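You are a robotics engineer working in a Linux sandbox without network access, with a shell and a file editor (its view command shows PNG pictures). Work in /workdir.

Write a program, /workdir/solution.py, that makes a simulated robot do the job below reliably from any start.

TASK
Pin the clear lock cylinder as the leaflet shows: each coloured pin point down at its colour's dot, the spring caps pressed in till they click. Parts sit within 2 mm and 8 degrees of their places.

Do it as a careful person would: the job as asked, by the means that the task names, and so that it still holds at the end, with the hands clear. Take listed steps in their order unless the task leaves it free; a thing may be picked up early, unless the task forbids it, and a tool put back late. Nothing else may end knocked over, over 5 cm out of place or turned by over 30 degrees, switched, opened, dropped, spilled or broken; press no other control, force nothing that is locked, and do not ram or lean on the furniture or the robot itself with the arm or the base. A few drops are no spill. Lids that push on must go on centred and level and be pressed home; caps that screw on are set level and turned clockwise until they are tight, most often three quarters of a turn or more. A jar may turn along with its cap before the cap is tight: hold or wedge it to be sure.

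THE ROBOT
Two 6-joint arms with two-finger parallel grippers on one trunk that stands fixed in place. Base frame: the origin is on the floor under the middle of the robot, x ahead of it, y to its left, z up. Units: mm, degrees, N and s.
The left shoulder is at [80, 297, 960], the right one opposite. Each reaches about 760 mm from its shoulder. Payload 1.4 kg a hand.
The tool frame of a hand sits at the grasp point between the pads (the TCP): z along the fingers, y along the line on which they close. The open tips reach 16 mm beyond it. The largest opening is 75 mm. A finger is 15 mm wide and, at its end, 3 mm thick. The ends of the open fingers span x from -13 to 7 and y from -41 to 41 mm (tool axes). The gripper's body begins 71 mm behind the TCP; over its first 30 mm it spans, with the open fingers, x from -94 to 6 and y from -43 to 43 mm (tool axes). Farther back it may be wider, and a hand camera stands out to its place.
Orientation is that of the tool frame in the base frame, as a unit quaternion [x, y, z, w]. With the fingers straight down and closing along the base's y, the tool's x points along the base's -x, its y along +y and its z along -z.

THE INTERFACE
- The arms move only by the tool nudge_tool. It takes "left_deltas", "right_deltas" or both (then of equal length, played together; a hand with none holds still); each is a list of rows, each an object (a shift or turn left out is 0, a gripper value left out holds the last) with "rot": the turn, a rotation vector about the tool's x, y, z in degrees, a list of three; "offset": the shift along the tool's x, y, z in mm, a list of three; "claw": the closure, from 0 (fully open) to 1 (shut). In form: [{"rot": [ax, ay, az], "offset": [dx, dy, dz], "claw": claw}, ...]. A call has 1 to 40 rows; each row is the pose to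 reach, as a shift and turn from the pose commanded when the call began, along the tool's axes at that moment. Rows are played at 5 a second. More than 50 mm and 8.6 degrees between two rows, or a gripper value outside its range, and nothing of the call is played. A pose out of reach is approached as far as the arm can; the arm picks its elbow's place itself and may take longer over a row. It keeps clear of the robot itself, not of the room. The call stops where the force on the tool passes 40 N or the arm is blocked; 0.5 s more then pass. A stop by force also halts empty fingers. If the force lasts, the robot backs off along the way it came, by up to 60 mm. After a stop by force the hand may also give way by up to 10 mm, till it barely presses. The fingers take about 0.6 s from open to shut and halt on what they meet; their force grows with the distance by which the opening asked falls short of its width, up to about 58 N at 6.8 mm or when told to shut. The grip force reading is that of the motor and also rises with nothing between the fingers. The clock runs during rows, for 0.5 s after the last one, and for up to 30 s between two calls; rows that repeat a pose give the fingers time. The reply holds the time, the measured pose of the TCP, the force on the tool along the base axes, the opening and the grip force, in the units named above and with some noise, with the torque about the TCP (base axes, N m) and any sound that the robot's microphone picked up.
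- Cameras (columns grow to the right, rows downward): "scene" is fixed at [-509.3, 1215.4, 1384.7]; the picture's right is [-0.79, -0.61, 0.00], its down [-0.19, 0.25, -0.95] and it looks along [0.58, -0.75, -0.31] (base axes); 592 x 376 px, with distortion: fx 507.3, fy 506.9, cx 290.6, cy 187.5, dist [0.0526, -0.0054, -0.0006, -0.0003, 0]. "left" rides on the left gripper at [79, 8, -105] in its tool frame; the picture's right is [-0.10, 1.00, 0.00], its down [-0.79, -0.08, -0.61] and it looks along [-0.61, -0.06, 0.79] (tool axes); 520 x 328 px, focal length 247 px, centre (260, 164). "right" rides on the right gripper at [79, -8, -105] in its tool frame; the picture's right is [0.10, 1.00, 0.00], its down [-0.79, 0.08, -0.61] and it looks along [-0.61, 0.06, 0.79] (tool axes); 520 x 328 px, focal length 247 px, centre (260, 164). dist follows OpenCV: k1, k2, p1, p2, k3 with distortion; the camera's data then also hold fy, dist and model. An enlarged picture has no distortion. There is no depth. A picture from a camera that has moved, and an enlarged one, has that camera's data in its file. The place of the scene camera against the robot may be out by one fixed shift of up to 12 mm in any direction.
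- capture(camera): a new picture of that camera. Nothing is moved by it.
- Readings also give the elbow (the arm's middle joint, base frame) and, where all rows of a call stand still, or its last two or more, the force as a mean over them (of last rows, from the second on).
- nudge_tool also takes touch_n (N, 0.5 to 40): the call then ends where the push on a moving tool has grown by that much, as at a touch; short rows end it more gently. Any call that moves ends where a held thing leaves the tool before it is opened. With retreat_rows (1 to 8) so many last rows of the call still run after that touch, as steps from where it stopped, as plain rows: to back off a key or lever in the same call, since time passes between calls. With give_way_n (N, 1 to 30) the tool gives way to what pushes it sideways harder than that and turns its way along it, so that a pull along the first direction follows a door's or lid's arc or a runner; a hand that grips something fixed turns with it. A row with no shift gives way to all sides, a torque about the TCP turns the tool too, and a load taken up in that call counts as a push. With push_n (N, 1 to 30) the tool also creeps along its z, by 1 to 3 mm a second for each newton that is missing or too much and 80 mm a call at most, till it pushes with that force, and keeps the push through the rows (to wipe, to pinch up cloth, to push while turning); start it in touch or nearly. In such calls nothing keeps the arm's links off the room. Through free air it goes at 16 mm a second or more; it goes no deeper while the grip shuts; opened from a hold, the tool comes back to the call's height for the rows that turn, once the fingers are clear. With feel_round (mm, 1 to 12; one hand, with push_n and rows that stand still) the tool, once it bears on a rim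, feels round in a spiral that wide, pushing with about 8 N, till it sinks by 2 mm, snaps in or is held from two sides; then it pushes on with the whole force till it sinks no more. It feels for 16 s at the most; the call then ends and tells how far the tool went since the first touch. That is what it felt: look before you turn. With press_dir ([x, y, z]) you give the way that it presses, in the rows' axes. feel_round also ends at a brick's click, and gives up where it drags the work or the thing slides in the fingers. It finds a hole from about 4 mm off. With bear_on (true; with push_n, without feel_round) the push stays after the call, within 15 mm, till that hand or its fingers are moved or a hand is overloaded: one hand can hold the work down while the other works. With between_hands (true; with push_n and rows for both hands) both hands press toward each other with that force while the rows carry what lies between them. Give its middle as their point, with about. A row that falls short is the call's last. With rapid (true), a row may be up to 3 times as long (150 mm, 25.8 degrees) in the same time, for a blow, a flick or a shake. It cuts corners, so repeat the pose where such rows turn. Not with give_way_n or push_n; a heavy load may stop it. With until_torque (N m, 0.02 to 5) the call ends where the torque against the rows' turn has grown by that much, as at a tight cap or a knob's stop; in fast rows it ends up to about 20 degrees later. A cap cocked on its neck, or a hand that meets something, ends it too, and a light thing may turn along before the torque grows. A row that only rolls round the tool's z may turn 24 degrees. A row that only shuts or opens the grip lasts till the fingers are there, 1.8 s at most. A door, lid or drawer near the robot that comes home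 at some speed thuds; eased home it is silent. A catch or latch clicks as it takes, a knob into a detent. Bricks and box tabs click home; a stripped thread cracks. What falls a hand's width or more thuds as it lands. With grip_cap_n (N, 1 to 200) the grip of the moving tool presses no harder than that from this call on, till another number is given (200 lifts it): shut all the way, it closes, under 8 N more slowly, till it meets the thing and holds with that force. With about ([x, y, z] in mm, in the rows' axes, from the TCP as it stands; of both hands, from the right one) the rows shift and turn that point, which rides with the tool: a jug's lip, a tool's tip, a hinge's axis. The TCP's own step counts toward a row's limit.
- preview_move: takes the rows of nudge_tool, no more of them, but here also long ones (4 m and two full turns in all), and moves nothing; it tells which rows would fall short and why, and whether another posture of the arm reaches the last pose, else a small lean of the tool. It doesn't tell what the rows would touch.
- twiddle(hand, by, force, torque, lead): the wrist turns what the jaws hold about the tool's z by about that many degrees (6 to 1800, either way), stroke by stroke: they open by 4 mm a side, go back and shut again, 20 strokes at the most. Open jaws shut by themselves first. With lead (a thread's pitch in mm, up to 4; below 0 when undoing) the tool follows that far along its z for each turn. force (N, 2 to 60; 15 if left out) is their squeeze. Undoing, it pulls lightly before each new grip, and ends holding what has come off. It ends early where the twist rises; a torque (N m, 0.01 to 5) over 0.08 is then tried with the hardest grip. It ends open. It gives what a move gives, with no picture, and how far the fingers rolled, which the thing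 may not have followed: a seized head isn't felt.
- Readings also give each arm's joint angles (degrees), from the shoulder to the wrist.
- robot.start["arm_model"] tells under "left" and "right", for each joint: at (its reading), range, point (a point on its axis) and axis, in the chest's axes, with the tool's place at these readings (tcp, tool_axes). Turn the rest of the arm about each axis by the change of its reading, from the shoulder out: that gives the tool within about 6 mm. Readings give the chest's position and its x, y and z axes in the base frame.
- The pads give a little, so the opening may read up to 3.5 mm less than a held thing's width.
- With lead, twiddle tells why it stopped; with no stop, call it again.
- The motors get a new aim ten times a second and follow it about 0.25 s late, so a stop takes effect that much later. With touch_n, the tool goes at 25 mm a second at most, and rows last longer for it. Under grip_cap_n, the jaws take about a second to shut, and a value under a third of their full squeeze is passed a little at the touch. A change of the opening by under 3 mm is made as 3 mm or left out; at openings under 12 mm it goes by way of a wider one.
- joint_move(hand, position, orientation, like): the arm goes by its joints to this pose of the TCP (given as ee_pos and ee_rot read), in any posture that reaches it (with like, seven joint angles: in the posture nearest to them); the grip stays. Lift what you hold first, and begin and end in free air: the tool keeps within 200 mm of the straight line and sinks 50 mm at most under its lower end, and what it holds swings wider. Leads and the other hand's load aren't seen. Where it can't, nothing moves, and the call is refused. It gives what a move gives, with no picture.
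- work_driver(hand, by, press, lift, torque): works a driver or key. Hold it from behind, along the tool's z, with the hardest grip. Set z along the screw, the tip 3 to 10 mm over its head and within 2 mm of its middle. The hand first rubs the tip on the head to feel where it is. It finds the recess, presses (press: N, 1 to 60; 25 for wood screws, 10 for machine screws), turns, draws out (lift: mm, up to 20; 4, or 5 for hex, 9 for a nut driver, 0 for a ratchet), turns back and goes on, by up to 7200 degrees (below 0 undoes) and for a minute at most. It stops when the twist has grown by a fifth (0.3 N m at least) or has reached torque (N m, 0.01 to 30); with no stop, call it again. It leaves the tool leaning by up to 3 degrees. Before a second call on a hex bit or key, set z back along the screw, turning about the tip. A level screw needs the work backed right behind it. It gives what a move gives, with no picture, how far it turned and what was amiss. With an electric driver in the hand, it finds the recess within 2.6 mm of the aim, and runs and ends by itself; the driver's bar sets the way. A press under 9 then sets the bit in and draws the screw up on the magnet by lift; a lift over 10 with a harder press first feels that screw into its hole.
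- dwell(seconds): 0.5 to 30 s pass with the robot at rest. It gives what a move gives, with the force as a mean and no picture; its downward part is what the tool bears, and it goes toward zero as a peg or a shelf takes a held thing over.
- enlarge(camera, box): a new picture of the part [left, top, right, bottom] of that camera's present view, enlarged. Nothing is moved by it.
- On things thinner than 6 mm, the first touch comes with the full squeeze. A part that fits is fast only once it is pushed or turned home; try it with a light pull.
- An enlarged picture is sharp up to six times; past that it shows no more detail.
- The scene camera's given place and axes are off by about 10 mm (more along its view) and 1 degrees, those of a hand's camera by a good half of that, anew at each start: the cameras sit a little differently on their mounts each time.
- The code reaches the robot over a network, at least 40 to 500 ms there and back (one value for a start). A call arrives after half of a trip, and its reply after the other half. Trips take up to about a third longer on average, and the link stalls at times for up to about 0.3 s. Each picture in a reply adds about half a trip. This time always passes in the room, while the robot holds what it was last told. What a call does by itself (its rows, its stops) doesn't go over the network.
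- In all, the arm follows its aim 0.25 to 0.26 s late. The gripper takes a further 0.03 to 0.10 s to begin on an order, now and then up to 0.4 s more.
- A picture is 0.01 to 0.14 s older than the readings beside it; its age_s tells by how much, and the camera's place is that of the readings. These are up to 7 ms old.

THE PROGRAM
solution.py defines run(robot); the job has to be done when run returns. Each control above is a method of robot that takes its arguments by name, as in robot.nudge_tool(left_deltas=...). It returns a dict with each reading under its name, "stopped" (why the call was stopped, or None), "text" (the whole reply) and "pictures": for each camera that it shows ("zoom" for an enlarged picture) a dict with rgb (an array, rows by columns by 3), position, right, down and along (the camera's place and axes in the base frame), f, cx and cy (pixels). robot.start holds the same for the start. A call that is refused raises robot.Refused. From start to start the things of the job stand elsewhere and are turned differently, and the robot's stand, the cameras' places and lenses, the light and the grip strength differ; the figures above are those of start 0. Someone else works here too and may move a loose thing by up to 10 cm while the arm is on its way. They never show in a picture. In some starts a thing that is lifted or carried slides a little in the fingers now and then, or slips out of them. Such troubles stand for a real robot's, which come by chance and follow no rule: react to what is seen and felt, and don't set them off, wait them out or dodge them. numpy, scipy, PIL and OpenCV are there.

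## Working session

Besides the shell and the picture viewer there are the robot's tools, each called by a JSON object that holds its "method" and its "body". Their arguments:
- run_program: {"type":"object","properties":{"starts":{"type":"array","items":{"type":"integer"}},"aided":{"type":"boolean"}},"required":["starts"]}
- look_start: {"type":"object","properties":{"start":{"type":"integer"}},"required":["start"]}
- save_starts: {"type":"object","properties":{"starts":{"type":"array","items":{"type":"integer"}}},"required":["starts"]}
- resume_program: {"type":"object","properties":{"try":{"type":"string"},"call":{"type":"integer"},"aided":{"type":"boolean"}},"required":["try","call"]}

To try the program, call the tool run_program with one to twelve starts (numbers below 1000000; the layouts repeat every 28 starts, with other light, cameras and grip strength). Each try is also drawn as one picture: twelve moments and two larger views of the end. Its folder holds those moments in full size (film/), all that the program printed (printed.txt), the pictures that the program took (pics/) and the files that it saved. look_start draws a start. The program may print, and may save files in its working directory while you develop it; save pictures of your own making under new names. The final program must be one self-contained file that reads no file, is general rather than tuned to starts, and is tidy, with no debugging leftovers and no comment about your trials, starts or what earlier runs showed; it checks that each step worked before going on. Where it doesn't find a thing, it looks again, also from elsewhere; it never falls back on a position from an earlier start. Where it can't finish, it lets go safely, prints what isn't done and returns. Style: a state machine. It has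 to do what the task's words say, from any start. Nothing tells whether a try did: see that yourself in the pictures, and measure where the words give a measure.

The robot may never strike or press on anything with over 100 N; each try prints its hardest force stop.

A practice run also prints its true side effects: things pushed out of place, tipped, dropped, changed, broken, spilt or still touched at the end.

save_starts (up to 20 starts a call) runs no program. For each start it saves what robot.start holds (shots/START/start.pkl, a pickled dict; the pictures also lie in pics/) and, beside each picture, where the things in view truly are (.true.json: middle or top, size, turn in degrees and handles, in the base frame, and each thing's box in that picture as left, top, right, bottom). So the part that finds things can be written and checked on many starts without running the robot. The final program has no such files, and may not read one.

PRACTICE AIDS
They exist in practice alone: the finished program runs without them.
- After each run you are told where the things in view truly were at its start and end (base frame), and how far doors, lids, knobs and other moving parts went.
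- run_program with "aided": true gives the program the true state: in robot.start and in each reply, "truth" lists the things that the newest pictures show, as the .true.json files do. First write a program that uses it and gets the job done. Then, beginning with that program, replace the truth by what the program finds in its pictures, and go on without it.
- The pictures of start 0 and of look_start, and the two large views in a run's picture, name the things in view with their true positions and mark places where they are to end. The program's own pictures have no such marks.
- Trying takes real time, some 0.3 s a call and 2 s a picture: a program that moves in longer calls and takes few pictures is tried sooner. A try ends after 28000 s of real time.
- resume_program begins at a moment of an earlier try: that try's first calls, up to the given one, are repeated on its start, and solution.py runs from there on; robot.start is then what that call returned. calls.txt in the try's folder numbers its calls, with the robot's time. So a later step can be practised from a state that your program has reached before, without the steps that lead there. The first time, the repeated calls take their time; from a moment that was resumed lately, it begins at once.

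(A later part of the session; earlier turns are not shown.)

```bash
cd /workdir; cat src/b_edges.py src/c_room.py
```

```text
# ---------------------------------------------------------------- pictures and edge fitting


class View:
    """One picture, with the camera's pose and the pixels that the hand hides."""

    def __init__(self, picture, camera=None, hidden=()):
        self.rgb = picture['rgb']
        self.f = picture['f']
        self.centre = np.array([picture['cx'], picture['cy']]) - .5
        self.size = np.array(self.rgb.shape[1::-1])
        self.camera = camera
        self.free = np.ones(self.rgb.shape[:2], np.uint8)
        self.hide(hidden)

    def hide(self, bodies):
        for body in bodies:
            hull = cv2.convexHull(np.clip(self.pixels(body), -2e4, 2e4).astype(np.int32))
            cv2.fillConvexPoly(self.free, hull, 0)

    @property
    def eye(self):
        return self.camera[:3, 3]

    def smooth(self):
        return cv2.GaussianBlur(self.rgb.astype(np.float32), (0, 0), .8)

    def pixels(self, local):
        return local[..., :2] / np.maximum(local[..., 2:], 1) * self.f + self.centre

    def project(self, points):
        return self.pixels((np.asarray(points) - self.eye) @ self.camera[:3, :3])

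    def ray(self, pixel):
        flat = (np.asarray(pixel, float) - self.centre) / self.f
        return unit(np.concatenate([flat, np.ones_like(flat[..., :1])], -1) @ self.camera[:3, :3].T)

    def at_height(self, pixel, z):
        ray = self.ray(pixel)
        return self.eye + ray * ((z - self.eye[2]) / np.minimum(ray[..., 2], -1e-3))[..., None]

    def scale(self, point):
        """Pixels to the millimetre at a point."""
        return self.f / np.maximum((np.asarray(point) - self.eye) @ self.camera[:3, 2], 1)

    def shows(self, pixel, margin=3):
        inside = ((pixel > margin) & (pixel < self.size - 1 - margin)).all(-1)
        index = np.clip(pixel, 0, self.size - 1).astype(int)
        return inside & (self.free[index[..., 1], index[..., 0]] > 0)


def joined(upper, lower):
    """Two pictures put together with their exposures matched, rows and columns swapped."""
    gain = np.sqrt(np.median((upper[-2:] + 1.) / (lower[:2] + 1.)))
    whole = np.clip(np.vstack([upper / gain, lower * gain]), 0, 255).astype(np.uint8)
    return np.ascontiguousarray(whole.swapaxes(0, 1))


def sample(image, pixels):
    pixels = np.asarray(pixels, np.float32)
    flat = pixels.reshape(-1, 2)
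    padded = np.resize(flat, (len(flat) // 512 + 1, 512, 2))
    values = cv2.remap(image, padded, None, cv2.INTER_LINEAR, borderMode=cv2.BORDER_REPLICATE)
    values = values.reshape(-1, *image.shape[2:])[:len(flat)]
    return values.reshape(*pixels.shape[:-1], *image.shape[2:])


def behind(points, eye, boxes):
    """Which points a box (low corner, high corner) hides from the eye."""
    boxes = np.asarray(boxes, float)
    way = (eye - points)[:, None] + 1e-9
    a = (boxes[:, :3] + .3 - points[:, None]) / way
    b = (boxes[:, 3:] - .3 - points[:, None]) / way
    near, far = np.minimum(a, b).max(2), np.maximum(a, b).min(2)
    return ((near < far) & (far > 0) & (near < 1)).any(1)


def behind_rods(points, eye, rods):
    """Which points a rod (middle, axis, half length, radius) hides from the eye."""
    if not len(rods):
        return np.zeros(len(points), bool)
    middle, axis, half, radius = map(np.array, zip(*rods))
    start, way = eye - middle, points - eye
    level, climb = (start * axis).sum(1), way @ axis.T + 1e-9
    a = (way**2).sum(1)[:, None] - climb**2
    b = way @ start.T - climb * level
    root = np.sqrt(np.maximum(b**2 - a * ((start**2).sum(1) - level**2 - radius**2), 0))
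    ends = (-half - level) / climb, (half - level) / climb
    near = np.maximum((-b - root) / a, np.minimum(*ends))
    far = np.minimum((root - b) / a, np.maximum(*ends))
    return ((near < far) & (far > 0) & (near < 1)).any(1)


class Edges:
    """Points on a model's edges: place, tangent, brighter side and the two faces' normals."""

    def __init__(self):
        self.rows = np.zeros((0, 5, 3))

    def add(self, points, tangents, faces, bright=(0, 0, 0)):
        new = np.stack(np.broadcast_arrays(points, unit(tangents), bright, faces[0], faces[-1]), 1)
        self.rows = np.concatenate([self.rows, new])

    def line(self, a, b, count, faces, bright=(0, 0, 0)):
        points = np.linspace(a, b, count + 2)[1:-1]
        self.add(points, np.subtract(b, a), faces, bright)

    def circle(self, middle, radius, normal, count, outside=0):
        a = np.arange(count)[:, None] * 2 * np.pi / count
        u = unit(np.cross(normal, (.3, .5, .8)))
        out = np.cos(a) * u + np.sin(a) * np.cross(normal, u)
        self.add(middle + radius * out, np.cross(normal, out), [normal], outside * out)

    def box(self, box, spacing, outside=0, uprights=0):
        x0, y0, _, x1, y1, z = box
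        corners, sides = [(x0, y0), (x1, y0), (x1, y1), (x0, y1)], [-EY, EX, EY, -EX]
        for i in range(4):
            a, b = np.array([*corners[i], z]), np.array([*corners[i - 3], z])
            self.line(a, b, max(1, int(norm(a - b) / spacing)), [EZ, sides[i]], outside * sides[i])
            if uprights:
                self.line([*corners[i], MAT_Z + 5], a, uprights, [sides[i - 1], sides[i]])

    def facing(self, eye):
        toward = eye - self.rows[:, :1]
        return self.rows[((toward * self.rows[:, 3:]).sum(2) > 0).any(1), :3]


SCREENS = [*HOLDER_BLOCKS, RACK_BLOCK, *POSTS, PLINTH, TOWER, block(LOCK_X, 40, 28, 63, 76)]


def kit_edges():
    edges = Edges()
    edges.box((BOARD[0] + 2, BOARD[2] + 2, 0, BOARD[1] - 2, BOARD[3] - 2, MAT_Z), 12, 1)
    for box in HOLDER_BLOCKS:
        edges.box(box, 8, -1)
    for box in [RACK_BLOCK, *POSTS]:
        edges.box(box, 8, -1, 3)
    for x, y in HOLDERS:
        edges.circle((x, y, HOLDER_Z), 6.3, EZ, 10, 1)
    for x, y in RACK:
        edges.circle((x, y, RACK_Z), 6.2, EZ, 8, 1)
    edges.box(PLINTH, 12)
    edges.box(TOWER, 6)
    for y in CHAMBERS:
        edges.circle((DOT_X, y, DOT_Z), 5, EZ, 12, -1)
        edges.circle((LOCK_X, y, LOCK_TOP), 6.45, EZ, 12)
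    arc = np.radians(np.arange(5, 65, 9))[:, None]
    for x, side in ((TOWER[0], -EX), (TOWER[3], EX)):
        edges.line((x, LOCK_FRONT, LOCK_TOP - 2), (x, LOCK_BACK, LOCK_TOP - 2), 20, [side])
        out = np.cos(arc) * side + np.sin(arc) * EZ
        for y, end in ((LOCK_FRONT, -EY), (LOCK_BACK, EY)):
            foot, top = np.array([x, y, 92]), np.array([x, y, LOCK_TOP])
            edges.line(foot, top, 7, [end, side])
            edges.line(foot - 1.6 * end, top - 1.6 * end, 7, [-end, side])
            edges.add((LOCK_X, y, BORE_Z) + 34 * out, np.cross(EY, out), [end, out])
            edges.line((LOCK_X, y, 23) + 34 * side, (LOCK_X, y, BORE_Z) + 34 * side, 6, [end])
    for y, end in ((LOCK_FRONT, -EY), (LOCK_BACK, EY)):
        edges.circle((LOCK_X, y, BORE_Z), BORE_R, end, 24)
    return edges


KIT_EDGES = kit_edges()


class Trace:
    """A rigid model's edges in one view. place(x) takes them into the camera's frame."""

    STEP = .5

    def __init__(self, view, image, rows, place, x):
        self.view, self.place = view, place
        frame = place(x)
        at = view.pixels(apply(frame, rows[:, 0]))
        seen = view.shows(at)
        rows, self.at = rows[seen], at[seen]
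        self.points = rows[:, 0]
        along = unit(view.pixels(apply(frame, rows[:, 0] + .1 * rows[:, 1])) - self.at)
        self.across, self.along = along[:, ::-1] * (1, -1), along
        bright = view.pixels(apply(frame, rows[:, 0] + .1 * rows[:, 2])) - self.at
        self.sign = np.sign((bright * self.across).sum(1)) * rows[:, 2].any(1)
        self.slopes = np.stack([self.offsets(x + .01 * e) / .01 for e in np.eye(len(x))], 1)
        self.image = image

    def offsets(self, x):
        moved = self.view.pixels(apply(self.place(x), self.points))
        return ((moved - self.at) * self.across).sum(1)

    def contrast(self, reach):
        """Edge strength across each point, from -reach to reach pixels."""
        steps = np.arange(-reach - self.STEP, reach + 1.1 * self.STEP, self.STEP)
        line = self.at[:, None] + self.across[:, None] * steps[:, None]
        values = sum(sample(self.image, line + k * self.along[:, None]) for k in (-1.2, 0, 1.2)) / 3
        strength = norm(values[:, 2:] - values[:, :-2])
        rising = values[:, 2:].max(2) - values[:, :-2].max(2)
        return strength * np.where(rising * self.sign[:, None] < 0, .1, 1)


def best_guess(contrast, slopes, spread, reach, draws=500):
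    """Searches the prior for the step that lays most points on edges."""
    rng = np.random.default_rng(0)
    ridge = np.maximum(contrast - .7 * cv2.blur(contrast, (17, 1)), 0)
    reward = (ridge / (ridge + 5)).astype(np.float32)
    pick = rng.permutation(len(slopes))[:260]
    reward, slopes = reward[pick], slopes[pick]
    root, rows = np.linalg.cholesky(spread), np.arange(len(pick))
    best = np.zeros((1, len(spread)))
    for width in (1, .5, .25, .12):
        tries = best[rng.integers(len(best), size=draws)]
        tries = np.vstack([best, tries + width * rng.normal(size=tries.shape)])
        blurred = cv2.GaussianBlur(reward, (0, 1), max(1, width * reach * .3), sigmaY=.1)
        index = np.rint((tries @ root.T @ slopes.T + reach) / Trace.STEP).astype(int)
        within = (index >= 0) & (index < reward.shape[1])
        score = (blurred[rows, np.clip(index, 0, reward.shape[1] - 1)] * within).mean(1)
        best = tries[np.argsort(.002 * (tries**2).sum(1) - score)[:12]]
    return root @ best[0]


def nearest_edges(contrast, reach):
    """For each point the offset of its edge and how much that edge counts."""
    steps = np.arange(contrast.shape[1]) * Trace.STEP - reach
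    left, middle, right = contrast[:, :-2], contrast[:, 1:-1], contrast[:, 2:]
    merit = np.sqrt(middle) * (middle >= left) * (middle > right) * np.exp(-(steps[1:-1] / reach)**2)
    rows, peak = np.arange(len(contrast)), merit.argmax(1)
    a, b, c = left[rows, peak], middle[rows, peak], right[rows, peak]
    fine = np.clip(.5 * (a - c) / np.minimum(a - 2 * b + c, -1e-6), -1, 1)
    return steps[peak + 1] + Trace.STEP * fine, np.clip((b - 3) / 10, 0, 1) * (merit.max(1) > 0)


def fit_edges(views, outline, place, spread, search=True, slack=.7):
    """Fits a model to edges in the views.

    x is the model's unknown step, with prior covariance spread; place(x, view) is the model's
    pose in the view's camera and outline(eye, x, view) its edges as seen from there.
    Returns x, the information that the pictures gave, and the share of points on edges.
    """
    x, images = np.zeros(len(spread)), [view.smooth() for view in views]

    def trace():
        traces = [Trace(view, image, outline(inv(place(x, view))[:3, 3], x, view),
                        lambda step, view=view: place(step, view), x)
                  for view, image in zip(views, images)]
        return traces, np.concatenate([t.slopes for t in traces])

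    traces, slopes = trace()
    if len(slopes) < 12:
        return x, np.zeros_like(spread), 0.
    doubt = np.percentile(np.sqrt((slopes @ spread * slopes).sum(1)), 80)
    if search and doubt > .8:
        reach = int(np.clip(3 * doubt, 3, 30))
        x = best_guess(np.concatenate([t.contrast(reach) for t in traces]), slopes, spread, reach)
    for reach in (4, 3, 2, 2):
        traces, slopes = trace()
        if len(slopes) < 12:
            return x, np.zeros_like(spread), 0.
        miss, trust = nearest_edges(np.concatenate([t.contrast(reach) for t in traces]), reach)
        step = np.zeros_like(x)
        for _ in range(3):
            left = miss - slopes @ step
            weight = trust / (1 + (left / (.5 * reach * slack))**2)**2 / slack**2
            information = slopes.T @ (slopes * weight[:, None])
            step = np.linalg.solve(information + inv(spread),
                                   slopes.T @ (weight * miss) - inv(spread) @ x)
        x = x + step
    return x, information, float(np.mean(np.sqrt(trust) * (np.abs(left) < 1.2 * slack)))


def fit_camera(views, camera, spread, rods=()):
    """Corrects a camera's pose by those of the kit's fixed edges that the rods don't hide."""
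    def outline(eye, x, view):
        rows = KIT_EDGES.facing(eye)
        rows = rows[view.shows(view.pixels(apply(place(x, view), rows[:, 0])))]
        return rows[~behind(rows[:, 0], eye, SCREENS) & ~behind_rods(rows[:, 0], eye, rods)]

    def place(x, view):
        return inv(camera @ twist(x))

    return fit_edges(views, outline, place, spread)


def round_spots(view):
    """Small ellipses in a picture: column, row, long diameter, and whether dark inside."""
    value = cv2.resize(view.smooth().max(2), None, fx=2, fy=2, interpolation=cv2.INTER_CUBIC)
    found = []
    for level in range(50, 240, 18):
        contours, nesting = cv2.findContours((value > level).astype(np.uint8), cv2.RETR_CCOMP,
                                             cv2.CHAIN_APPROX_NONE)
        for k, contour in enumerate(contours):
            if not 18 < len(contour) < 200:
                continue
            middle, axes, slant = cv2.fitEllipse(contour)
            if not 4 < min(axes) > max(axes) / 4:
                continue
            radii = norm((contour[:, 0] - middle) @ turn([0, 0, slant])[:2, :2] * 2 / axes)
            if np.abs(radii - 1).max() * min(axes) < 2.4:
                found.append((*(np.array(middle) - .5) / 2, max(axes) / 2, nesting[0, k, 3] >= 0))
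    found, spots = np.array(found).reshape(-1, 4), []
    while len(found):
        same = norm(found[:, :2] - found[0, :2]) < 2
        if same.sum() > 1:
            spots.append(np.median(found[same], 0))
        found = found[~same]
    return np.array(spots).reshape(-1, 4)


MARKS = np.array([(x, y, HOLDER_Z) for x, y in HOLDERS] + [(x, y, RACK_Z) for x, y in RACK]
                 + [(DOT_X, y, DOT_Z) for y in CHAMBERS], float)
MARK_IS_HOLE = MARKS[:, 0] != DOT_X


def find_kit(view):
    """The camera's pose from the kit's holes and dots, given only its rough height and slope."""
    spots, guesses = round_spots(view), {}
    alike = (spots[:, 3:] == MARK_IS_HOLE)
    loose = np.diag(1 / np.array([30, 30, 30, 4, 4, 4.])**2)
    for spot, mark in zip(*np.nonzero(alike)):
        start = shifted(view.camera, MARKS[mark] - view.at_height(spots[spot, :2], MARKS[mark, 2]))
        if not 7 < spots[spot, 2] * apply(inv(start), MARKS[mark])[2] / view.f < 18:
            continue
        x = np.zeros(6)
        for reach in (8, 8, 6, 4, 2):
            at, *moved = [view.pixels(apply(inv(start @ twist(x + .01 * e)), MARKS))
                          for e in np.eye(7, 6, -1)]
            i, j = np.nonzero(alike & (norm(spots[:, None, :2] - at) < reach))
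            if len(i) < 3:
                break
            slopes = ((np.stack(moved, -1) - at[..., None]) / .01)[j].reshape(-1, 6)
            x = x + np.linalg.solve(slopes.T @ slopes + loose,
                                    slopes.T @ (spots[i, :2] - at[j]).ravel() - loose @ x)
        if len(i) >= 7:
            guesses[tuple(i), tuple(j)] = start @ twist(x)
    best, best_share = None, .45
    for pairs in sorted(guesses, key=lambda pairs: -len(pairs[0]))[:4]:
        x, _, share = fit_camera([view], guesses[pairs], np.diag([2, 2, 2, .4, .4, .4])**2)
        if share > best_share:
            best, best_share = guesses[pairs] @ twist(x), share
    return best
# ---------------------------------------------------------------- the hand and the room round it

FULL_GAP = 75
FINGER_FACE = 6.3
FINGER_Z = np.array([-60, -50, -40, -13.7, 15.5])
FINGER_THICK = np.array([25, 23, 18.95, 8, 2.55])
FINGER_BACK = np.array([-94, -70, -52, -26, -3.])
FINGER_TIP = FINGER_Z[-1]


def hand_hulls(gap, margin):
    """Convex pieces of the hand, in tool axes."""
    hulls = [np.array(list(itertools.product((-94, 10), (-50, 50), (-58, -100))), float)]
    for side in (-1, 1):
        slices = [[(x, side * y, z + margin * (z == FINGER_TIP))
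                   for x in (back - margin, FINGER_FACE + margin)
                   for y in (gap / 2 - margin, gap / 2 + thick + margin)]
                  for z, thick, back in zip(FINGER_Z, FINGER_THICK, FINGER_BACK)]
        hulls += [np.array(a + b) for a, b in zip(slices, slices[1:])]
    return hulls


def finger_edges(gap):
    """The fingers' outline as their own camera sees it."""
    edges = Edges()
    for side in (-1, 1):
        def at(z, share=1.):
            return FINGER_FACE, side * (gap / 2 + share * np.interp(z, FINGER_Z, FINGER_THICK)), z
        edges.line(at(-40), at(-16), 14, [EX])
        edges.line(at(-12), at(13), 20, [EX])
        edges.line(at(14.5, .2), at(14.5, .7), 6, [EX])
    return edges.rows[:, :3]


@functools.cache
def hand_balls(gap):
    """Balls (x, y, z, radius) that fill the fingers, the gripper's body and the camera."""
    balls = []
    for z in (14.5, 11, 7, 2, -4, -11, -18, -26, -36, -48):
        radius = max(1.5, np.interp(z, FINGER_Z, FINGER_THICK) / 2)
        front, back = FINGER_FACE - radius, np.interp(z, FINGER_Z, FINGER_BACK) + radius
        for x in np.linspace(front, back, 2 + int((front - back) / (3 + radius))):
            balls += [(x, side * (gap / 2 + radius), z, radius) for side in (-1, 1)]
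    balls += [(x, y, -70, 14) for x in (-2, -29, -56, -83) for y in (-44, -15, 15, 44)]
    balls += [(-44, 0, z, 42) for z in (-105, -140, -175)]
    balls += [(x, 0, -118, 14) for x in (10, 35, 60)] + [(87, y, -115, 20) for y in (-6, 6)]
    return np.array(balls)


def link_balls(root, q):
    """Balls that fill an arm's links, from the elbow to the wrist."""
    elbow, fore, _, wrist = (root @ link_frames(q))[2:, :3, 3]
    points = np.vstack([np.linspace(elbow, fore, 6), (fore + wrist) / 2])
    return np.c_[points, np.full(len(points), 48)]


def carried(frames, balls):
    """Balls given in a frame, or in each of a stack of frames, as the kit sees them."""
    points = balls[:, :3] @ np.swapaxes(frames[..., :3, :3], -1, -2) + frames[..., None, :3, 3]
    return np.concatenate([points, np.broadcast_to(balls[:, 3:], points[..., :1].shape)], -1)


FIXTURES = np.array([*HOLDER_BLOCKS, RACK_BLOCK, *POSTS, PLINTH, TOWER,
                     block(LOCK_X, 40, 34, 64, 74), block(LOCK_X, 40, 26, 64, 86),
                     block(CRADLE_X, -242, 30, 5, 17), block(CRADLE_X, -145, 30, 5, 17),
                     (BOARD[0], BOARD[2], 0, BOARD[1], BOARD[3], MAT_Z)], float)
LEAFLET_FOOT, LEAFLET_FACE = np.array([152, 0, 0]), unit([-.9, 0, .43])


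def clearance(balls, rods=(), boxes=FIXTURES, far=30):
    """The least distance of each set of balls from bench, leaflet, boxes and rods.

    A rod is (middle, axis, half length, radius). Distances beyond far are not told apart.
    """
    points, radii = balls[..., :3].astype(np.float32), balls[..., 3]
    room = np.minimum(points[..., 2], (points - LEAFLET_FOOT) @ LEAFLET_FACE)
    low = (points - radii[..., None]).reshape(-1, 3).min(0) - far
    high = (points + radii[..., None]).reshape(-1, 3).max(0) + far
    for box in np.asarray(boxes, np.float32):
        if (box[:3] < high).all() and (box[3:] > low).all():
            beyond = np.maximum(box[:3] - points, points - box[3:])
            room = np.minimum(room, norm(np.maximum(beyond, 0)))
    for middle, axis, half, radius in rods:
        if (middle - half - radius < high).all() and (middle + half + radius > low).all():
            way = points - middle
            along = way @ axis
            across = np.sqrt(np.maximum((way**2).sum(-1) - along**2, 0))
            room = np.minimum(room, np.hypot(np.maximum(np.abs(along) - half, 0),
                                             np.maximum(across - radius, 0)))
    return np.minimum((room - radii).min(-1), far)
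```

```bash
cd /workdir; cat src/d_arm.py src/e_parts.py
```

```text
# ---------------------------------------------------------------- one arm

STIFFNESS = np.radians([80, 80, 80, 12, 12, 12])       # N m for each degree of a joint
FRICTION = np.array([.26, .28, .4, .5, .5, .42])       # degrees by which a joint trails its aim
WEIGHT = dict(core=3., key=1.1)


class Trouble(Exception):
    """A step did not work out."""


class Arm:
    """One arm with its camera: learns where the hand truly is and moves it in the kit's frame."""

    # What the arm's readings leave out: joint zeros, camera mount, shoulder place, sag,
    # play, and a remainder that fades as the joints move on.
    ZERO, MOUNT, SHOULDER, SAG, PLAY, REST = (slice(6 * k, 6 * k + 6) for k in range(6))
    USUAL = np.r_[np.zeros(18), 0, .05, .02, .5, .4, 0, -.17, -.05, 0, -.03, -.03, -.06, np.zeros(6)]
    DOUBT = np.r_[.6, .6, .6, 3, 3, 3, 5, 5, 6, 1, 1, 1, 15, 15, 15, .4, .4, 4,
                  .001, .05, .1, .3, .3, .001, .08, .03, .03, .04, .04, .04,
                  .12, .05, .05, .1, .1, .1]

    def __init__(self, robot, name):
        self.robot, self.name = robot, name
        self.side = 1 if name == 'left' else -1
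        start = robot.start
        first_joint = np.array(start['arm_model'][name]['point'][0]) * (1, 1, 0)
        self.shoulder = pose(at=np.round(start['chest position']) + first_joint)
        self.in_kit = None
        self.home = np.array([45 * self.side, 0, 100, 70, 0, 0.])
        self.errors, self.spread = self.USUAL.copy(), np.diag(self.DOUBT**2)
        self.way, self.lag, self.friction = np.zeros(6), np.zeros(6), FRICTION
        self.q = self.aim = self.joints(start)
        self.gap = start[name + '_finger_gap']
        self.reply = start
        picture = start['pictures'][name]
        axes = Rotation.from_matrix(np.array([picture[k] for k in ('right', 'down', 'along')]).T)
        self.mount = inv(self.read_pose(start)) @ pose(axes.as_matrix(), picture['position'])
        self.wide = View(picture)
        self.knows_fingers = False
        self.held = None
        self.other = None

    # ---- readings

    def read_pose(self, reply):
        return pose(Rotation.from_quat(reply[self.name + '_ee_rot']).as_matrix(),
                    reply[self.name + '_ee_pos'])

    def joints(self, reply):
        """The joint angles, made finer by the tool's pose in the same reply."""
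        a, s = reply[self.name + '_joint angles'], self.side
        q = np.array([-s * a[0], a[1], a[3], a[4], s * (a[5] - 90), -s * a[6]])
        model, read = self.shoulder @ forward(q), self.read_pose(reply)
        weight = 1 / np.array([.08, .08, .08, .04, .04, .04])
        miss = weight * np.r_[read[:3, 3] - model[:3, 3], turn_of(read @ inv(model))]
        slopes = jacobian(q) * weight[:, None]
        return q + np.linalg.solve(slopes.T @ slopes + np.eye(6) / .035**2, slopes.T @ miss)

    def note(self, reply):
        q = self.joints(reply)
        moved = q - self.q
        self.way = np.clip(self.way + moved * (np.abs(moved) > .04) / .15, -1, 1)
        keep = np.ones(len(self.errors))
        keep[self.REST] = np.exp(-.003 - np.abs(moved) / 3 - np.abs(moved).max() / 20)
        self.errors = self.errors * keep
        self.spread = self.spread * np.outer(keep, keep) + np.diag((1 - keep**2) * self.DOUBT**2)
        self.q, self.gap, self.reply = q, reply[self.name + '_finger_gap'], reply
        self.friction = FRICTION + (0, .07, 0, 0, 0, 0) * np.abs(gravity_torque(q))
        self.lag = self.aim + self.droop(q) - q

    def strain(self):
        """How far each joint is held off its aim, beyond what friction explains."""
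        return self.lag - np.clip(self.lag, -1.3 * self.friction, 1.3 * self.friction)

    def give(self, q, point, force):
        """How far the joints yield to a force (N, in the kit's axes) on a point of the tool."""
        return np.degrees(force @ self.root[:3, :3] @ jacobian(q, point)[:3]) / 1000 / STIFFNESS

    def droop(self, q):
        if self.held is None or self.held.small:
            return np.zeros(6)
        return self.give(q, self.held.middle, -WEIGHT[self.held.kind] * EZ)

    # ---- where the hand truly is

    def bent(self, q, errors, torque):
        return (q + errors[self.ZERO] + errors[self.SAG] * torque + errors[self.PLAY] * self.way
                + errors[self.REST] - .07 * self.strain())

    def camera(self, errors=None, torque=None):
        errors = self.errors if errors is None else errors
        torque = gravity_torque(self.q) if torque is None else torque
        return (self.in_kit @ twist(errors[self.SHOULDER]) @ forward(self.bent(self.q, errors, torque))
                @ self.mount @ twist(errors[self.MOUNT]))

    @property
    def root(self):
        return self.in_kit @ twist(self.errors[self.SHOULDER])

    @property
    def lens(self):
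        """The camera's pose in the tool's frame."""
        return self.mount @ twist(self.errors[self.MOUNT])

    def tool(self, q=None):
        """The true pose of the tool, now or at other joint readings."""
        q = self.q if q is None else q
        return self.root @ forward(self.bent(q, self.errors, gravity_torque(q)))

    def solve(self, tool):
        """The joint readings at which the tool truly has a pose (roughly, for a stack of poses)."""
        q = inverse(inv(self.root) @ tool)
        near = q - self.errors[self.ZERO] if q.ndim == 1 and not np.isnan(q).any() else self.q
        return q - self.bent(0, self.errors, gravity_torque(near))

    def camera_slopes(self):
        torque = gravity_torque(self.q)
        back = inv(self.camera(torque=torque))
        steps = np.array([back @ self.camera(self.errors + .001 * e, torque)
                          for e in np.eye(len(self.errors))])
        return np.c_[steps[:, :3, 3], np.degrees(steps[:, (2, 0, 1), (1, 2, 0)])].T / .001

    def learn(self, seen, information):
        """Takes a camera pose, found with this much information, into the arm's errors."""
        noise = inv(information + 1e-6 * np.eye(6)) + np.diag([.1, .1, .1, .02, .02, .02])**2
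        before = self.errors
        for _ in range(3):
            slopes, step = self.camera_slopes(), inv(self.camera()) @ seen
            miss = np.r_[step[:3, 3], turn_of(step)]
            gain = self.spread @ slopes.T @ inv(slopes @ self.spread @ slopes.T + noise)
            self.errors = before + gain @ (miss + slopes @ (self.errors - before))
            if norm(miss) < 3:
                break
        self.spread = self.spread - gain @ slopes @ self.spread
        self.spread = (self.spread + self.spread.T) / 2

    # ---- looking

    def view_of(self, picture):
        margin = 1 if self.knows_fingers else 8
        hidden = [apply(inv(self.lens), hull) for hull in hand_hulls(self.gap, margin)]
        return View(picture, None if self.in_kit is None else self.camera(), hidden)

    def snap(self):
        return self.view_of(self.robot.capture(camera=self.name)['pictures'][self.name])

    def enlarge(self, pixel, times):
        half = self.wide.size / times / 2
        middle = np.clip(pixel, half, self.wide.size - half)
        box = np.rint(np.r_[middle - half, middle + half]).astype(int).tolist()
        return self.view_of(self.robot.enlarge(camera=self.name, box=box)['pictures']['zoom'])

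    def panorama(self):
        """The whole view at twice the detail, put together from its enlarged quarters."""
        w, h = (self.wide.size // 2).tolist()
        tiles = [[self.robot.enlarge(camera=self.name, box=[x, y, x + w, y + h])['pictures']['zoom']
                  for x in (0, w)] for y in (0, h)]
        whole = joined(*[joined(upper['rgb'], lower['rgb']) for upper, lower in zip(*tiles)])
        return self.view_of(dict(tiles[0][0], rgb=whole))

    def close_up(self, point, span):
        """An enlarged view, span mm high, round a point."""
        wide = self.wide
        wide.camera = self.camera()
        return self.enlarge(wide.project(point), np.clip(wide.size[1] / span / wide.scale(point), 1.2, 6))

    def locate(self, views, rods=()):
        """Corrects the hand's place by views taken just now; tells whether they matched the kit."""
        slopes, camera = self.camera_slopes(), self.camera()
        spread = slopes @ self.spread @ slopes.T + np.diag([.15, .15, .15, .03, .03, .03])**2
        for widen in (1, 12):
            x, information, self.match = fit_camera(views, camera, spread * widen, rods)
            if self.match > .42:
                break
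        else:
            return False
        if widen > 1:
            self.spread[self.REST, self.REST] += widen * np.diag(self.DOUBT[self.REST]**2)
        unbiased = x + np.linalg.solve(information + 1e-3 * np.eye(6), inv(spread * widen) @ x)
        self.learn(camera @ twist(unbiased), information)
        for view in views:
            view.camera = self.camera()
        return True

    def learn_fingers(self):
        """Finds how the camera sits on the hand from the fingers' outline, open and shut."""
        views = []
        for gap in (FULL_GAP, 20):
            self.grip(gap)
            views.append(self.enlarge((260, 185), 2.2))
            views[-1].free[:], views[-1].gap = 1, self.gap
        spread = self.spread[self.MOUNT, self.MOUNT]
        x, information, self.match = fit_edges(
            views, lambda eye, x, view: finger_edges(view.gap),
            lambda x, view: inv(self.mount @ twist(self.errors[self.MOUNT] + x)), spread)
        if self.match > .5:
            noise = inv(information + 1e-6 * np.eye(6)) + np.diag([.3, .1, .3, .02, .02, .02])**2
            gain = self.spread[:, self.MOUNT] @ inv(spread + noise)
            self.errors = self.errors + self.spread[:, self.MOUNT] @ inv(spread) @ x
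            self.spread = self.spread - gain @ self.spread[self.MOUNT]
            self.knows_fingers = True

    def look(self):
        view = self.snap()
        self.locate([view])
        return view

    # ---- moving

    def anchor(self):
        """Makes the present pose the commanded one, so that the aim is known exactly."""
        here = self.shoulder @ forward(self.q)
        self.aim = self.q
        try:
            self.note(self.robot.joint_move(
                hand=self.name, position=here[:3, 3].tolist(),
                orientation=Rotation.from_matrix(here[:3, :3]).as_quat().tolist(),
                like=self.reply[self.name + '_joint angles']))
        except self.robot.Refused:
            pass

    def play(self, aims, gap=None, **options):
        """Sends joint aims as rows; tells whether all of them were played."""
        aims = [row for a, b in zip([self.aim, *aims], aims)
                for row in np.linspace(a, b, 2 + int(stride(forward(a), forward(b)) / 45))[1:]]
        for first in range(0, len(aims), 40):
            batch, back = aims[first:first + 40], inv(forward(self.aim))
            steps = [back @ forward(aim) for aim in batch]
            rows = [dict(rot=turn_of(s).tolist(), offset=s[:3, 3].tolist()) for s in steps]
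            if gap is not None:
                for row in rows:
                    row['claw'] = float(np.clip(1 - gap / FULL_GAP, 0, 1))
            reply = self.robot.nudge_tool(**{self.name + '_deltas': rows}, **options)
            self.aim = batch[-1]
            self.note(reply)
            self.other.note(reply)
            if reply['stopped'] or 'short by' in reply['text']:
                self.anchor()
                return False
        return True

    def follow(self, path, gap=None, push=np.zeros(6)):
        """Takes the joints along a path, aiming past it by what friction holds them back."""
        aims, at = [], self.q
        lead = np.clip(self.lag / self.friction, -.5, .5)
        path = np.array(path)
        moving = np.abs(path - at).max(0) > .03
        for k, q in enumerate(path):
            ahead = path[min(k + 1, len(path) - 1)] - at
            lead = np.where(moving & (np.abs(ahead) > .01), np.sign(ahead), lead)
            aims.append(q - self.droop(q) + lead * self.friction + push)
            at = q
        return self.play(aims, gap)

    def travel(self, *stations, gap=None, pace=30):
        """Goes by the joints through other joint readings, easing in and out."""
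        corners = np.vstack([np.linspace(a, b, 7)[:-1] for a, b in zip([self.q, *stations], stations)]
                            + [stations[-1]])
        poses = [forward(q) for q in corners]
        gone = np.cumsum([0, *map(stride, poses, poses[1:])])
        marks = gone[-1] * eased(gone[-1] / pace)
        return self.follow(np.array([np.interp(marks, gone, joint) for joint in corners.T]).T, gap)

    def route(self, goal, room):
        """Stations on a free way to other joint readings; room(q) is the clearance along a path."""
        ends = min(room(self.q[None])[0], 14), min(room(goal[None])[0], 14)
        best, widest = [goal], -np.inf
        for lift, lower, home in [(0, 0, 0), (40, 0, 0), (0, 40, 0), (40, 40, 0), (100, 40, 0),
                                  (40, 100, 0), (160, 0, 0), (0, 160, 0), (160, 50, 0),
                                  (50, 160, 0), (160, 160, 0), (160, 160, 1)]:
            stations = [*self.risen(self.q, lift), *[self.home] * home,
                        *self.risen(goal, lower)[::-1], goal]
            path = np.vstack([np.linspace(a, b, 3 + int(np.abs(a - b).max() / 2))
                              for a, b in zip([self.q, *stations], stations)])
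            tips = np.array([forward(q)[:3, 3] for q in path])
            wanted = np.minimum(14, np.minimum(ends[0] - 1.5 + .1 * norm(tips - tips[0]),
                                               ends[1] - 1.5 + .1 * norm(tips - tips[-1])))
            spare = (room(path) - wanted).min()
            if spare > widest:
                best, widest = stations, spare
            if spare >= 0:
                break
        if widest < -8:
            raise Trouble(f'no free way for the {self.name} hand')
        return best

    def risen(self, q, height):
        """Joint readings on the way up from others, drawing in where the arm is too short."""
        stations, tool = [], forward(q)
        for _ in range(0, height, 20):
            tool = shifted(tool, 20 * EZ)
            for _ in range(12):
                if joint_room(inverse(tool)) > 0:
                    q = inverse(tool)
                    break
                tool = shifted(tool, -4 * unit(tool[:3, 3] * (1, 1, 0)))
            else:
                q = np.clip(q - (0, 2.5, 0, 0, 0, 0), JOINT_LOW, JOINT_HIGH)
                tool = forward(q)
            stations.append(q)
        return stations

    def balls(self):
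        """The whole arm as it stands, for the other arm to keep clear of."""
        return np.vstack([carried(self.tool(), hand_balls(self.gap)[-41:]),
                          carried(self.tool(), np.array([[-10, 0, -12, 22 + self.gap / 3]])),
                          link_balls(self.root, self.q)])

    def glide(self, goal, pace=12, gap=None, push=np.zeros(6)):
        """Takes the tool along a straight line to a pose."""
        here = self.tool()
        rows = max(norm(goal[:3, 3] - here[:3, 3]) / pace, norm(turn_of(inv(here) @ goal)) / 4)
        path = [self.solve(between(here, goal, s)) for s in eased(rows)]
        if joint_room(np.array(path)).min() < -2.5:
            raise Trouble(f'the {self.name} hand cannot reach')
        return self.follow(path, gap, push)

    def miss(self, goal, point):
        here = self.tool()
        return np.r_[apply(goal, point) - apply(here, point), turn_of(goal @ inv(here))]

    def trim(self, goal, point=(0, 0, 0), within=(.6, .6, 1.2), turned=1.2, tries=6):
        """Works a point of the tool to its goal with the few joints that serve best.

        A joint at rest jumps when it breaks free, so each one that moves adds some scatter.
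        """
        weight = 1 / np.r_[within, np.broadcast_to(turned, 3)]
        extra = np.zeros(6)
        for _ in range(tries):
            miss = self.miss(goal, point) * weight
            if np.abs(miss).max() < 1:
                return True
            axes = np.kron(np.eye(2), self.root[:3, :3])
            step = fewest_joints(axes @ jacobian(self.q, point) * weight[:, None], miss,
                                 .17 * self.friction)
            before, way = self.q, np.sign(step)
            extra = np.where(extra * way > 0, extra, 0)
            resting = np.clip(self.lag, -.5 * self.friction, .5 * self.friction)
            aim = self.q - self.droop(self.q) + np.where(way, step + way * self.friction + extra, resting)
            if not self.play([aim - .5 * step, aim - .15 * step, aim]):
                return False
            extra += np.where((self.q - before) * way < .3 * np.abs(step), .2 * way * self.friction, 0)
        return np.abs(self.miss(goal, point) * weight).max() < 1

    def lean(self, rest, point, forces):
        """From the aim rest, leans a point of the tool on what it touches with each force in turn."""
        return self.play([rest + self.give(self.q, point, force) for force in forces])

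    def grip(self, gap, force=200):
        self.play([self.aim], gap, grip_cap_n=force)


def stride(a, b):
    """The size of a step between two poses in mm, a degree counting as six."""
    return max(norm(a[:3, 3] - b[:3, 3]), 6 * norm(turn_of(inv(a) @ b)))


def eased(rows):
    """Shares of a way that would take so many rows at full pace, with a soft start and end."""
    count = int(np.ceil(rows)) + 3
    speed = np.minimum(1, np.minimum(np.arange(1, count + 1) / 2.5, np.arange(count, 0, -1) / 4.5))
    return np.cumsum(speed) / speed.sum()


def fewest_joints(slopes, miss, scatter):
    """The joint step with the least expected miss, counting each moved joint's scatter."""
    best, least = None, np.inf
    for chosen in list(itertools.product((0, 1), repeat=6))[1:]:
        used = slopes * chosen
        step = np.linalg.solve(used.T @ used + .02 * np.eye(6), used.T @ miss)
        stuck = np.abs(step) < 1.2 * scatter
        cost = ((miss - used @ step)**2).sum() + ((used * scatter * (1 + stuck))**2).sum()
        if cost < least:
            best, least = step, cost
    return best



def stirring(push, first, last, turns=1):
    """Forces that keep up a push while a sideways force, growing from first to last, goes round."""
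    u = unit(np.cross(push, (1, .1, .1)))
    share = np.linspace(0, 1, 10 * turns + 1)[:, None]
    a = 2 * np.pi * turns * share
    round_about = (first + (last - first) * share) * (np.cos(a) * u + np.sin(a) * np.cross(unit(push), u))
    return [*(push + round_about), push]
# ---------------------------------------------------------------- the loose parts
# A part's frame lies at the end that goes in first; z runs to its other end. For core and key,
# y is the side that must be up.

PROFILES = {colour: [(0, 2.5), (4, 6), (length - .8, 6), (length, 5.2)]
            for colour, length in PIN_LENGTH.items()}
PROFILES.update(driver=[(0, 4.5), (1.5, 6), (18.5, 6), (20, 4.5)],
                cap=[(0, 5.1), (20, 5.1), (21, 6), (26.3, 6), (26.3, 8), (35.7, 8), (36.7, 7)],
                core=[(0, 22), (2.5, 24.7), (128, 24.7), (128, 28), (146, 28)])
CAP_SHANK = 26.3
STOWED = dict(key=(KEY_X, -82, 44.8), core=(CRADLE_X, -131, 40.2))
SEATED = dict(key=(LOCK_X, 98.4, 58.8), core=(LOCK_X, 104.2, 58.8))
KEYWAY = (3.6, -18.3, 8.3)                  # half width, floor and roof
KEY_HALF, KEY_SHOULDER, KEY_LENGTH = 3, 140, 199.5
BOW, BOW_R = np.array([0, -4.7, 172.5]), 27
KEY_LINES = [((-17.4, 6), (-17.4, 140)), ((6.8, 122), (6.8, 140)), ((12.3, 140), (12.3, 151)),
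             ((-21.7, 140), (12.3, 140)), ((-17.4, 6), (-13, 0)), ((-13, 0), (-7.4, 0)),
             ((-7.4, 0), (-1.4, 6))]
ALONG_BORE = turn([90, 0, 0])


def round_edges(profile, eye):
    """The rims and flanks of a turned part that an eye sees."""
    edges = Edges()
    corners = np.array([(profile[0][0], 0), *profile, (profile[-1][0], 0)], float)
    normals = unit(np.diff(corners, axis=0))[:, ::-1] * (-1, 1)
    facing = np.arctan2(eye[1], eye[0])

    def outward(a):
        return np.stack([np.cos(facing + a), np.sin(facing + a), 0 * a], -1)

    for k, (z, radius) in enumerate(corners[1:-1]):
        out = outward(np.linspace(0, 2 * np.pi, int(14 + 1.5 * radius), endpoint=False))
        edges.add(z * EZ + radius * out, np.cross(EZ, out),
                  [up * EZ + side * out for up, side in normals[k:k + 2]])
    for (z, radius), (end, next_radius) in zip(profile, profile[1:]):
        if radius == next_radius and norm(eye[:2]) > radius:
            for out in outward(np.arccos(radius / norm(eye[:2])) * np.array([-1, 1])):
                edges.line(z * EZ + radius * out, end * EZ + radius * out,
                           int(min(end - z, 20 + (end - z) / 2) / 1.5), [eye])
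    rows = edges.facing(eye)
    steps = corners[:, 1].max() * np.linspace(.1, 5, 30)
    ahead = rows[:, :1] + unit(eye - rows[:, :1]) * steps[:, None]
    inside = norm(ahead[..., :2]) < np.interp(ahead[..., 2], *corners.T) - .15
    return rows[~inside.any(1)]


def core_edges(eye):
    edges, (half, floor, roof) = Edges(), KEYWAY
    slot = [(-half, floor, 146), (half, floor, 146), (half, roof, 146), (-half, roof, 146)]
    for a, b, count in zip(slot, slot[1:] + slot, (5, 20, 5, 20)):
        edges.line(a, b, count, [EZ])
    for side in (-1, 1):
        edges.line((1.5 * side, 28, 132), (1.5 * side, 28, 144), 12, [EY])
    return np.vstack([round_edges(PROFILES['core'], eye), edges.facing(eye)])


def key_edges(eye):
    """The key's outline, but for its cuts, which differ from lock to lock."""
    edges, side = Edges(), np.sign(eye[0]) * EX
    for a, b in KEY_LINES:
        count = 4 + int(norm(np.subtract(a, b)) / 4)
        edges.line(KEY_HALF * side + (0, *a), KEY_HALF * side + (0, *b), count, [side])
    edges.circle(KEY_HALF * side + BOW + 13 * EZ, 7, side, 20)
    a = np.radians(np.arange(-135, 136, 6))[:, None]
    out = np.cos(a) * EZ + np.sin(a) * EY
    for face in (side, -side):
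        edges.add(KEY_HALF * face + BOW + BOW_R * out, np.cross(EX, out), [face, out])
    for (a, b), out in zip(KEY_LINES[1:3] + KEY_LINES[5:], (EY, EY, -EZ, EY - EZ)):
        edges.line((0, *a) - KEY_HALF * side, (0, *b) - KEY_HALF * side, 6, [out])
    return edges.facing(eye)


class Part:
    """A loose part and its pose in the kit's frame."""

    def __init__(self, kind, frame):
        self.kind, self.frame = kind, frame
        self.small = kind not in ('core', 'key')
        self.length = KEY_LENGTH if kind == 'key' else PROFILES[kind][-1][0]

    @classmethod
    def at(cls, kind, middle, axis):
        part = cls(kind, pose(turn([0, 0, heading(axis) + 90]) @ turn([angle(axis, EZ), 0, 0]), middle))
        part.frame = shifted(part.frame, -part.length / 2 * part.axis)
        return part

    @property
    def axis(self):
        return self.frame[:3, 2]

    @property
    def tip(self):
        return self.frame[:3, 3]

    @property
    def middle(self):
        return self.tip + self.length / 2 * self.axis

    def reversed(self):
        return Part.at(self.kind, self.middle, -self.axis)

    def edges(self, eye):
        if self.small:
            return round_edges(PROFILES[self.kind], eye)
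        return core_edges(eye) if self.kind == 'core' else key_edges(eye)

    def rods(self):
        if self.kind == 'key':
            return ([(apply(self.frame, BOW), self.frame[:3, 0], KEY_HALF, BOW_R)]
                    + [(apply(self.frame, (0, y, 75)), self.axis, 75, 4) for y in (-13, -5, 3)])
        profile = PROFILES[self.kind]
        return [(self.tip + (z + end) / 2 * self.axis, self.axis, (end - z) / 2, max(radius, other))
                for (z, radius), (end, other) in zip(profile, profile[1:]) if end > z]

    def balls(self):
        """Balls that roughly fill the part, in its own frame."""
        if self.kind == 'key':
            return np.array([(0, y, z, 4) for y in (-13, 3) for z in range(4, 200, 12)]
                            + [(0, -28, BOW[2], 4)])
        profile = np.array(PROFILES[self.kind])
        return np.array([(0, 0, z, np.interp(z, *profile.T))
                         for z in np.linspace(profile[1, 1], self.length - profile[-2, 1], 5)])

    def fit(self, views, spread, about=None, hidden=None):
        """The part moved to match the views, and the share of its edges that were found.

        spread is the covariance of its shift and turn in its own axes, about a point of it.
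        """
        pivot = pose(at=self.length / 2 * EZ if about is None else about)

        def moved(x):
            return self.frame @ pivot @ twist(x) @ inv(pivot)

        def outline(eye, x, view):
            rows = self.edges(eye)
            points = apply(moved(x), rows[:, 0])
            seen = ~behind(points, view.eye, SCREENS)
            return rows[seen if hidden is None else seen & ~hidden(points, view.eye)]

        x, _, share = fit_edges(views, outline, lambda x, view: inv(view.camera) @ moved(x), spread,
                                slack=.9)
        return Part(self.kind, moved(x)), share
```

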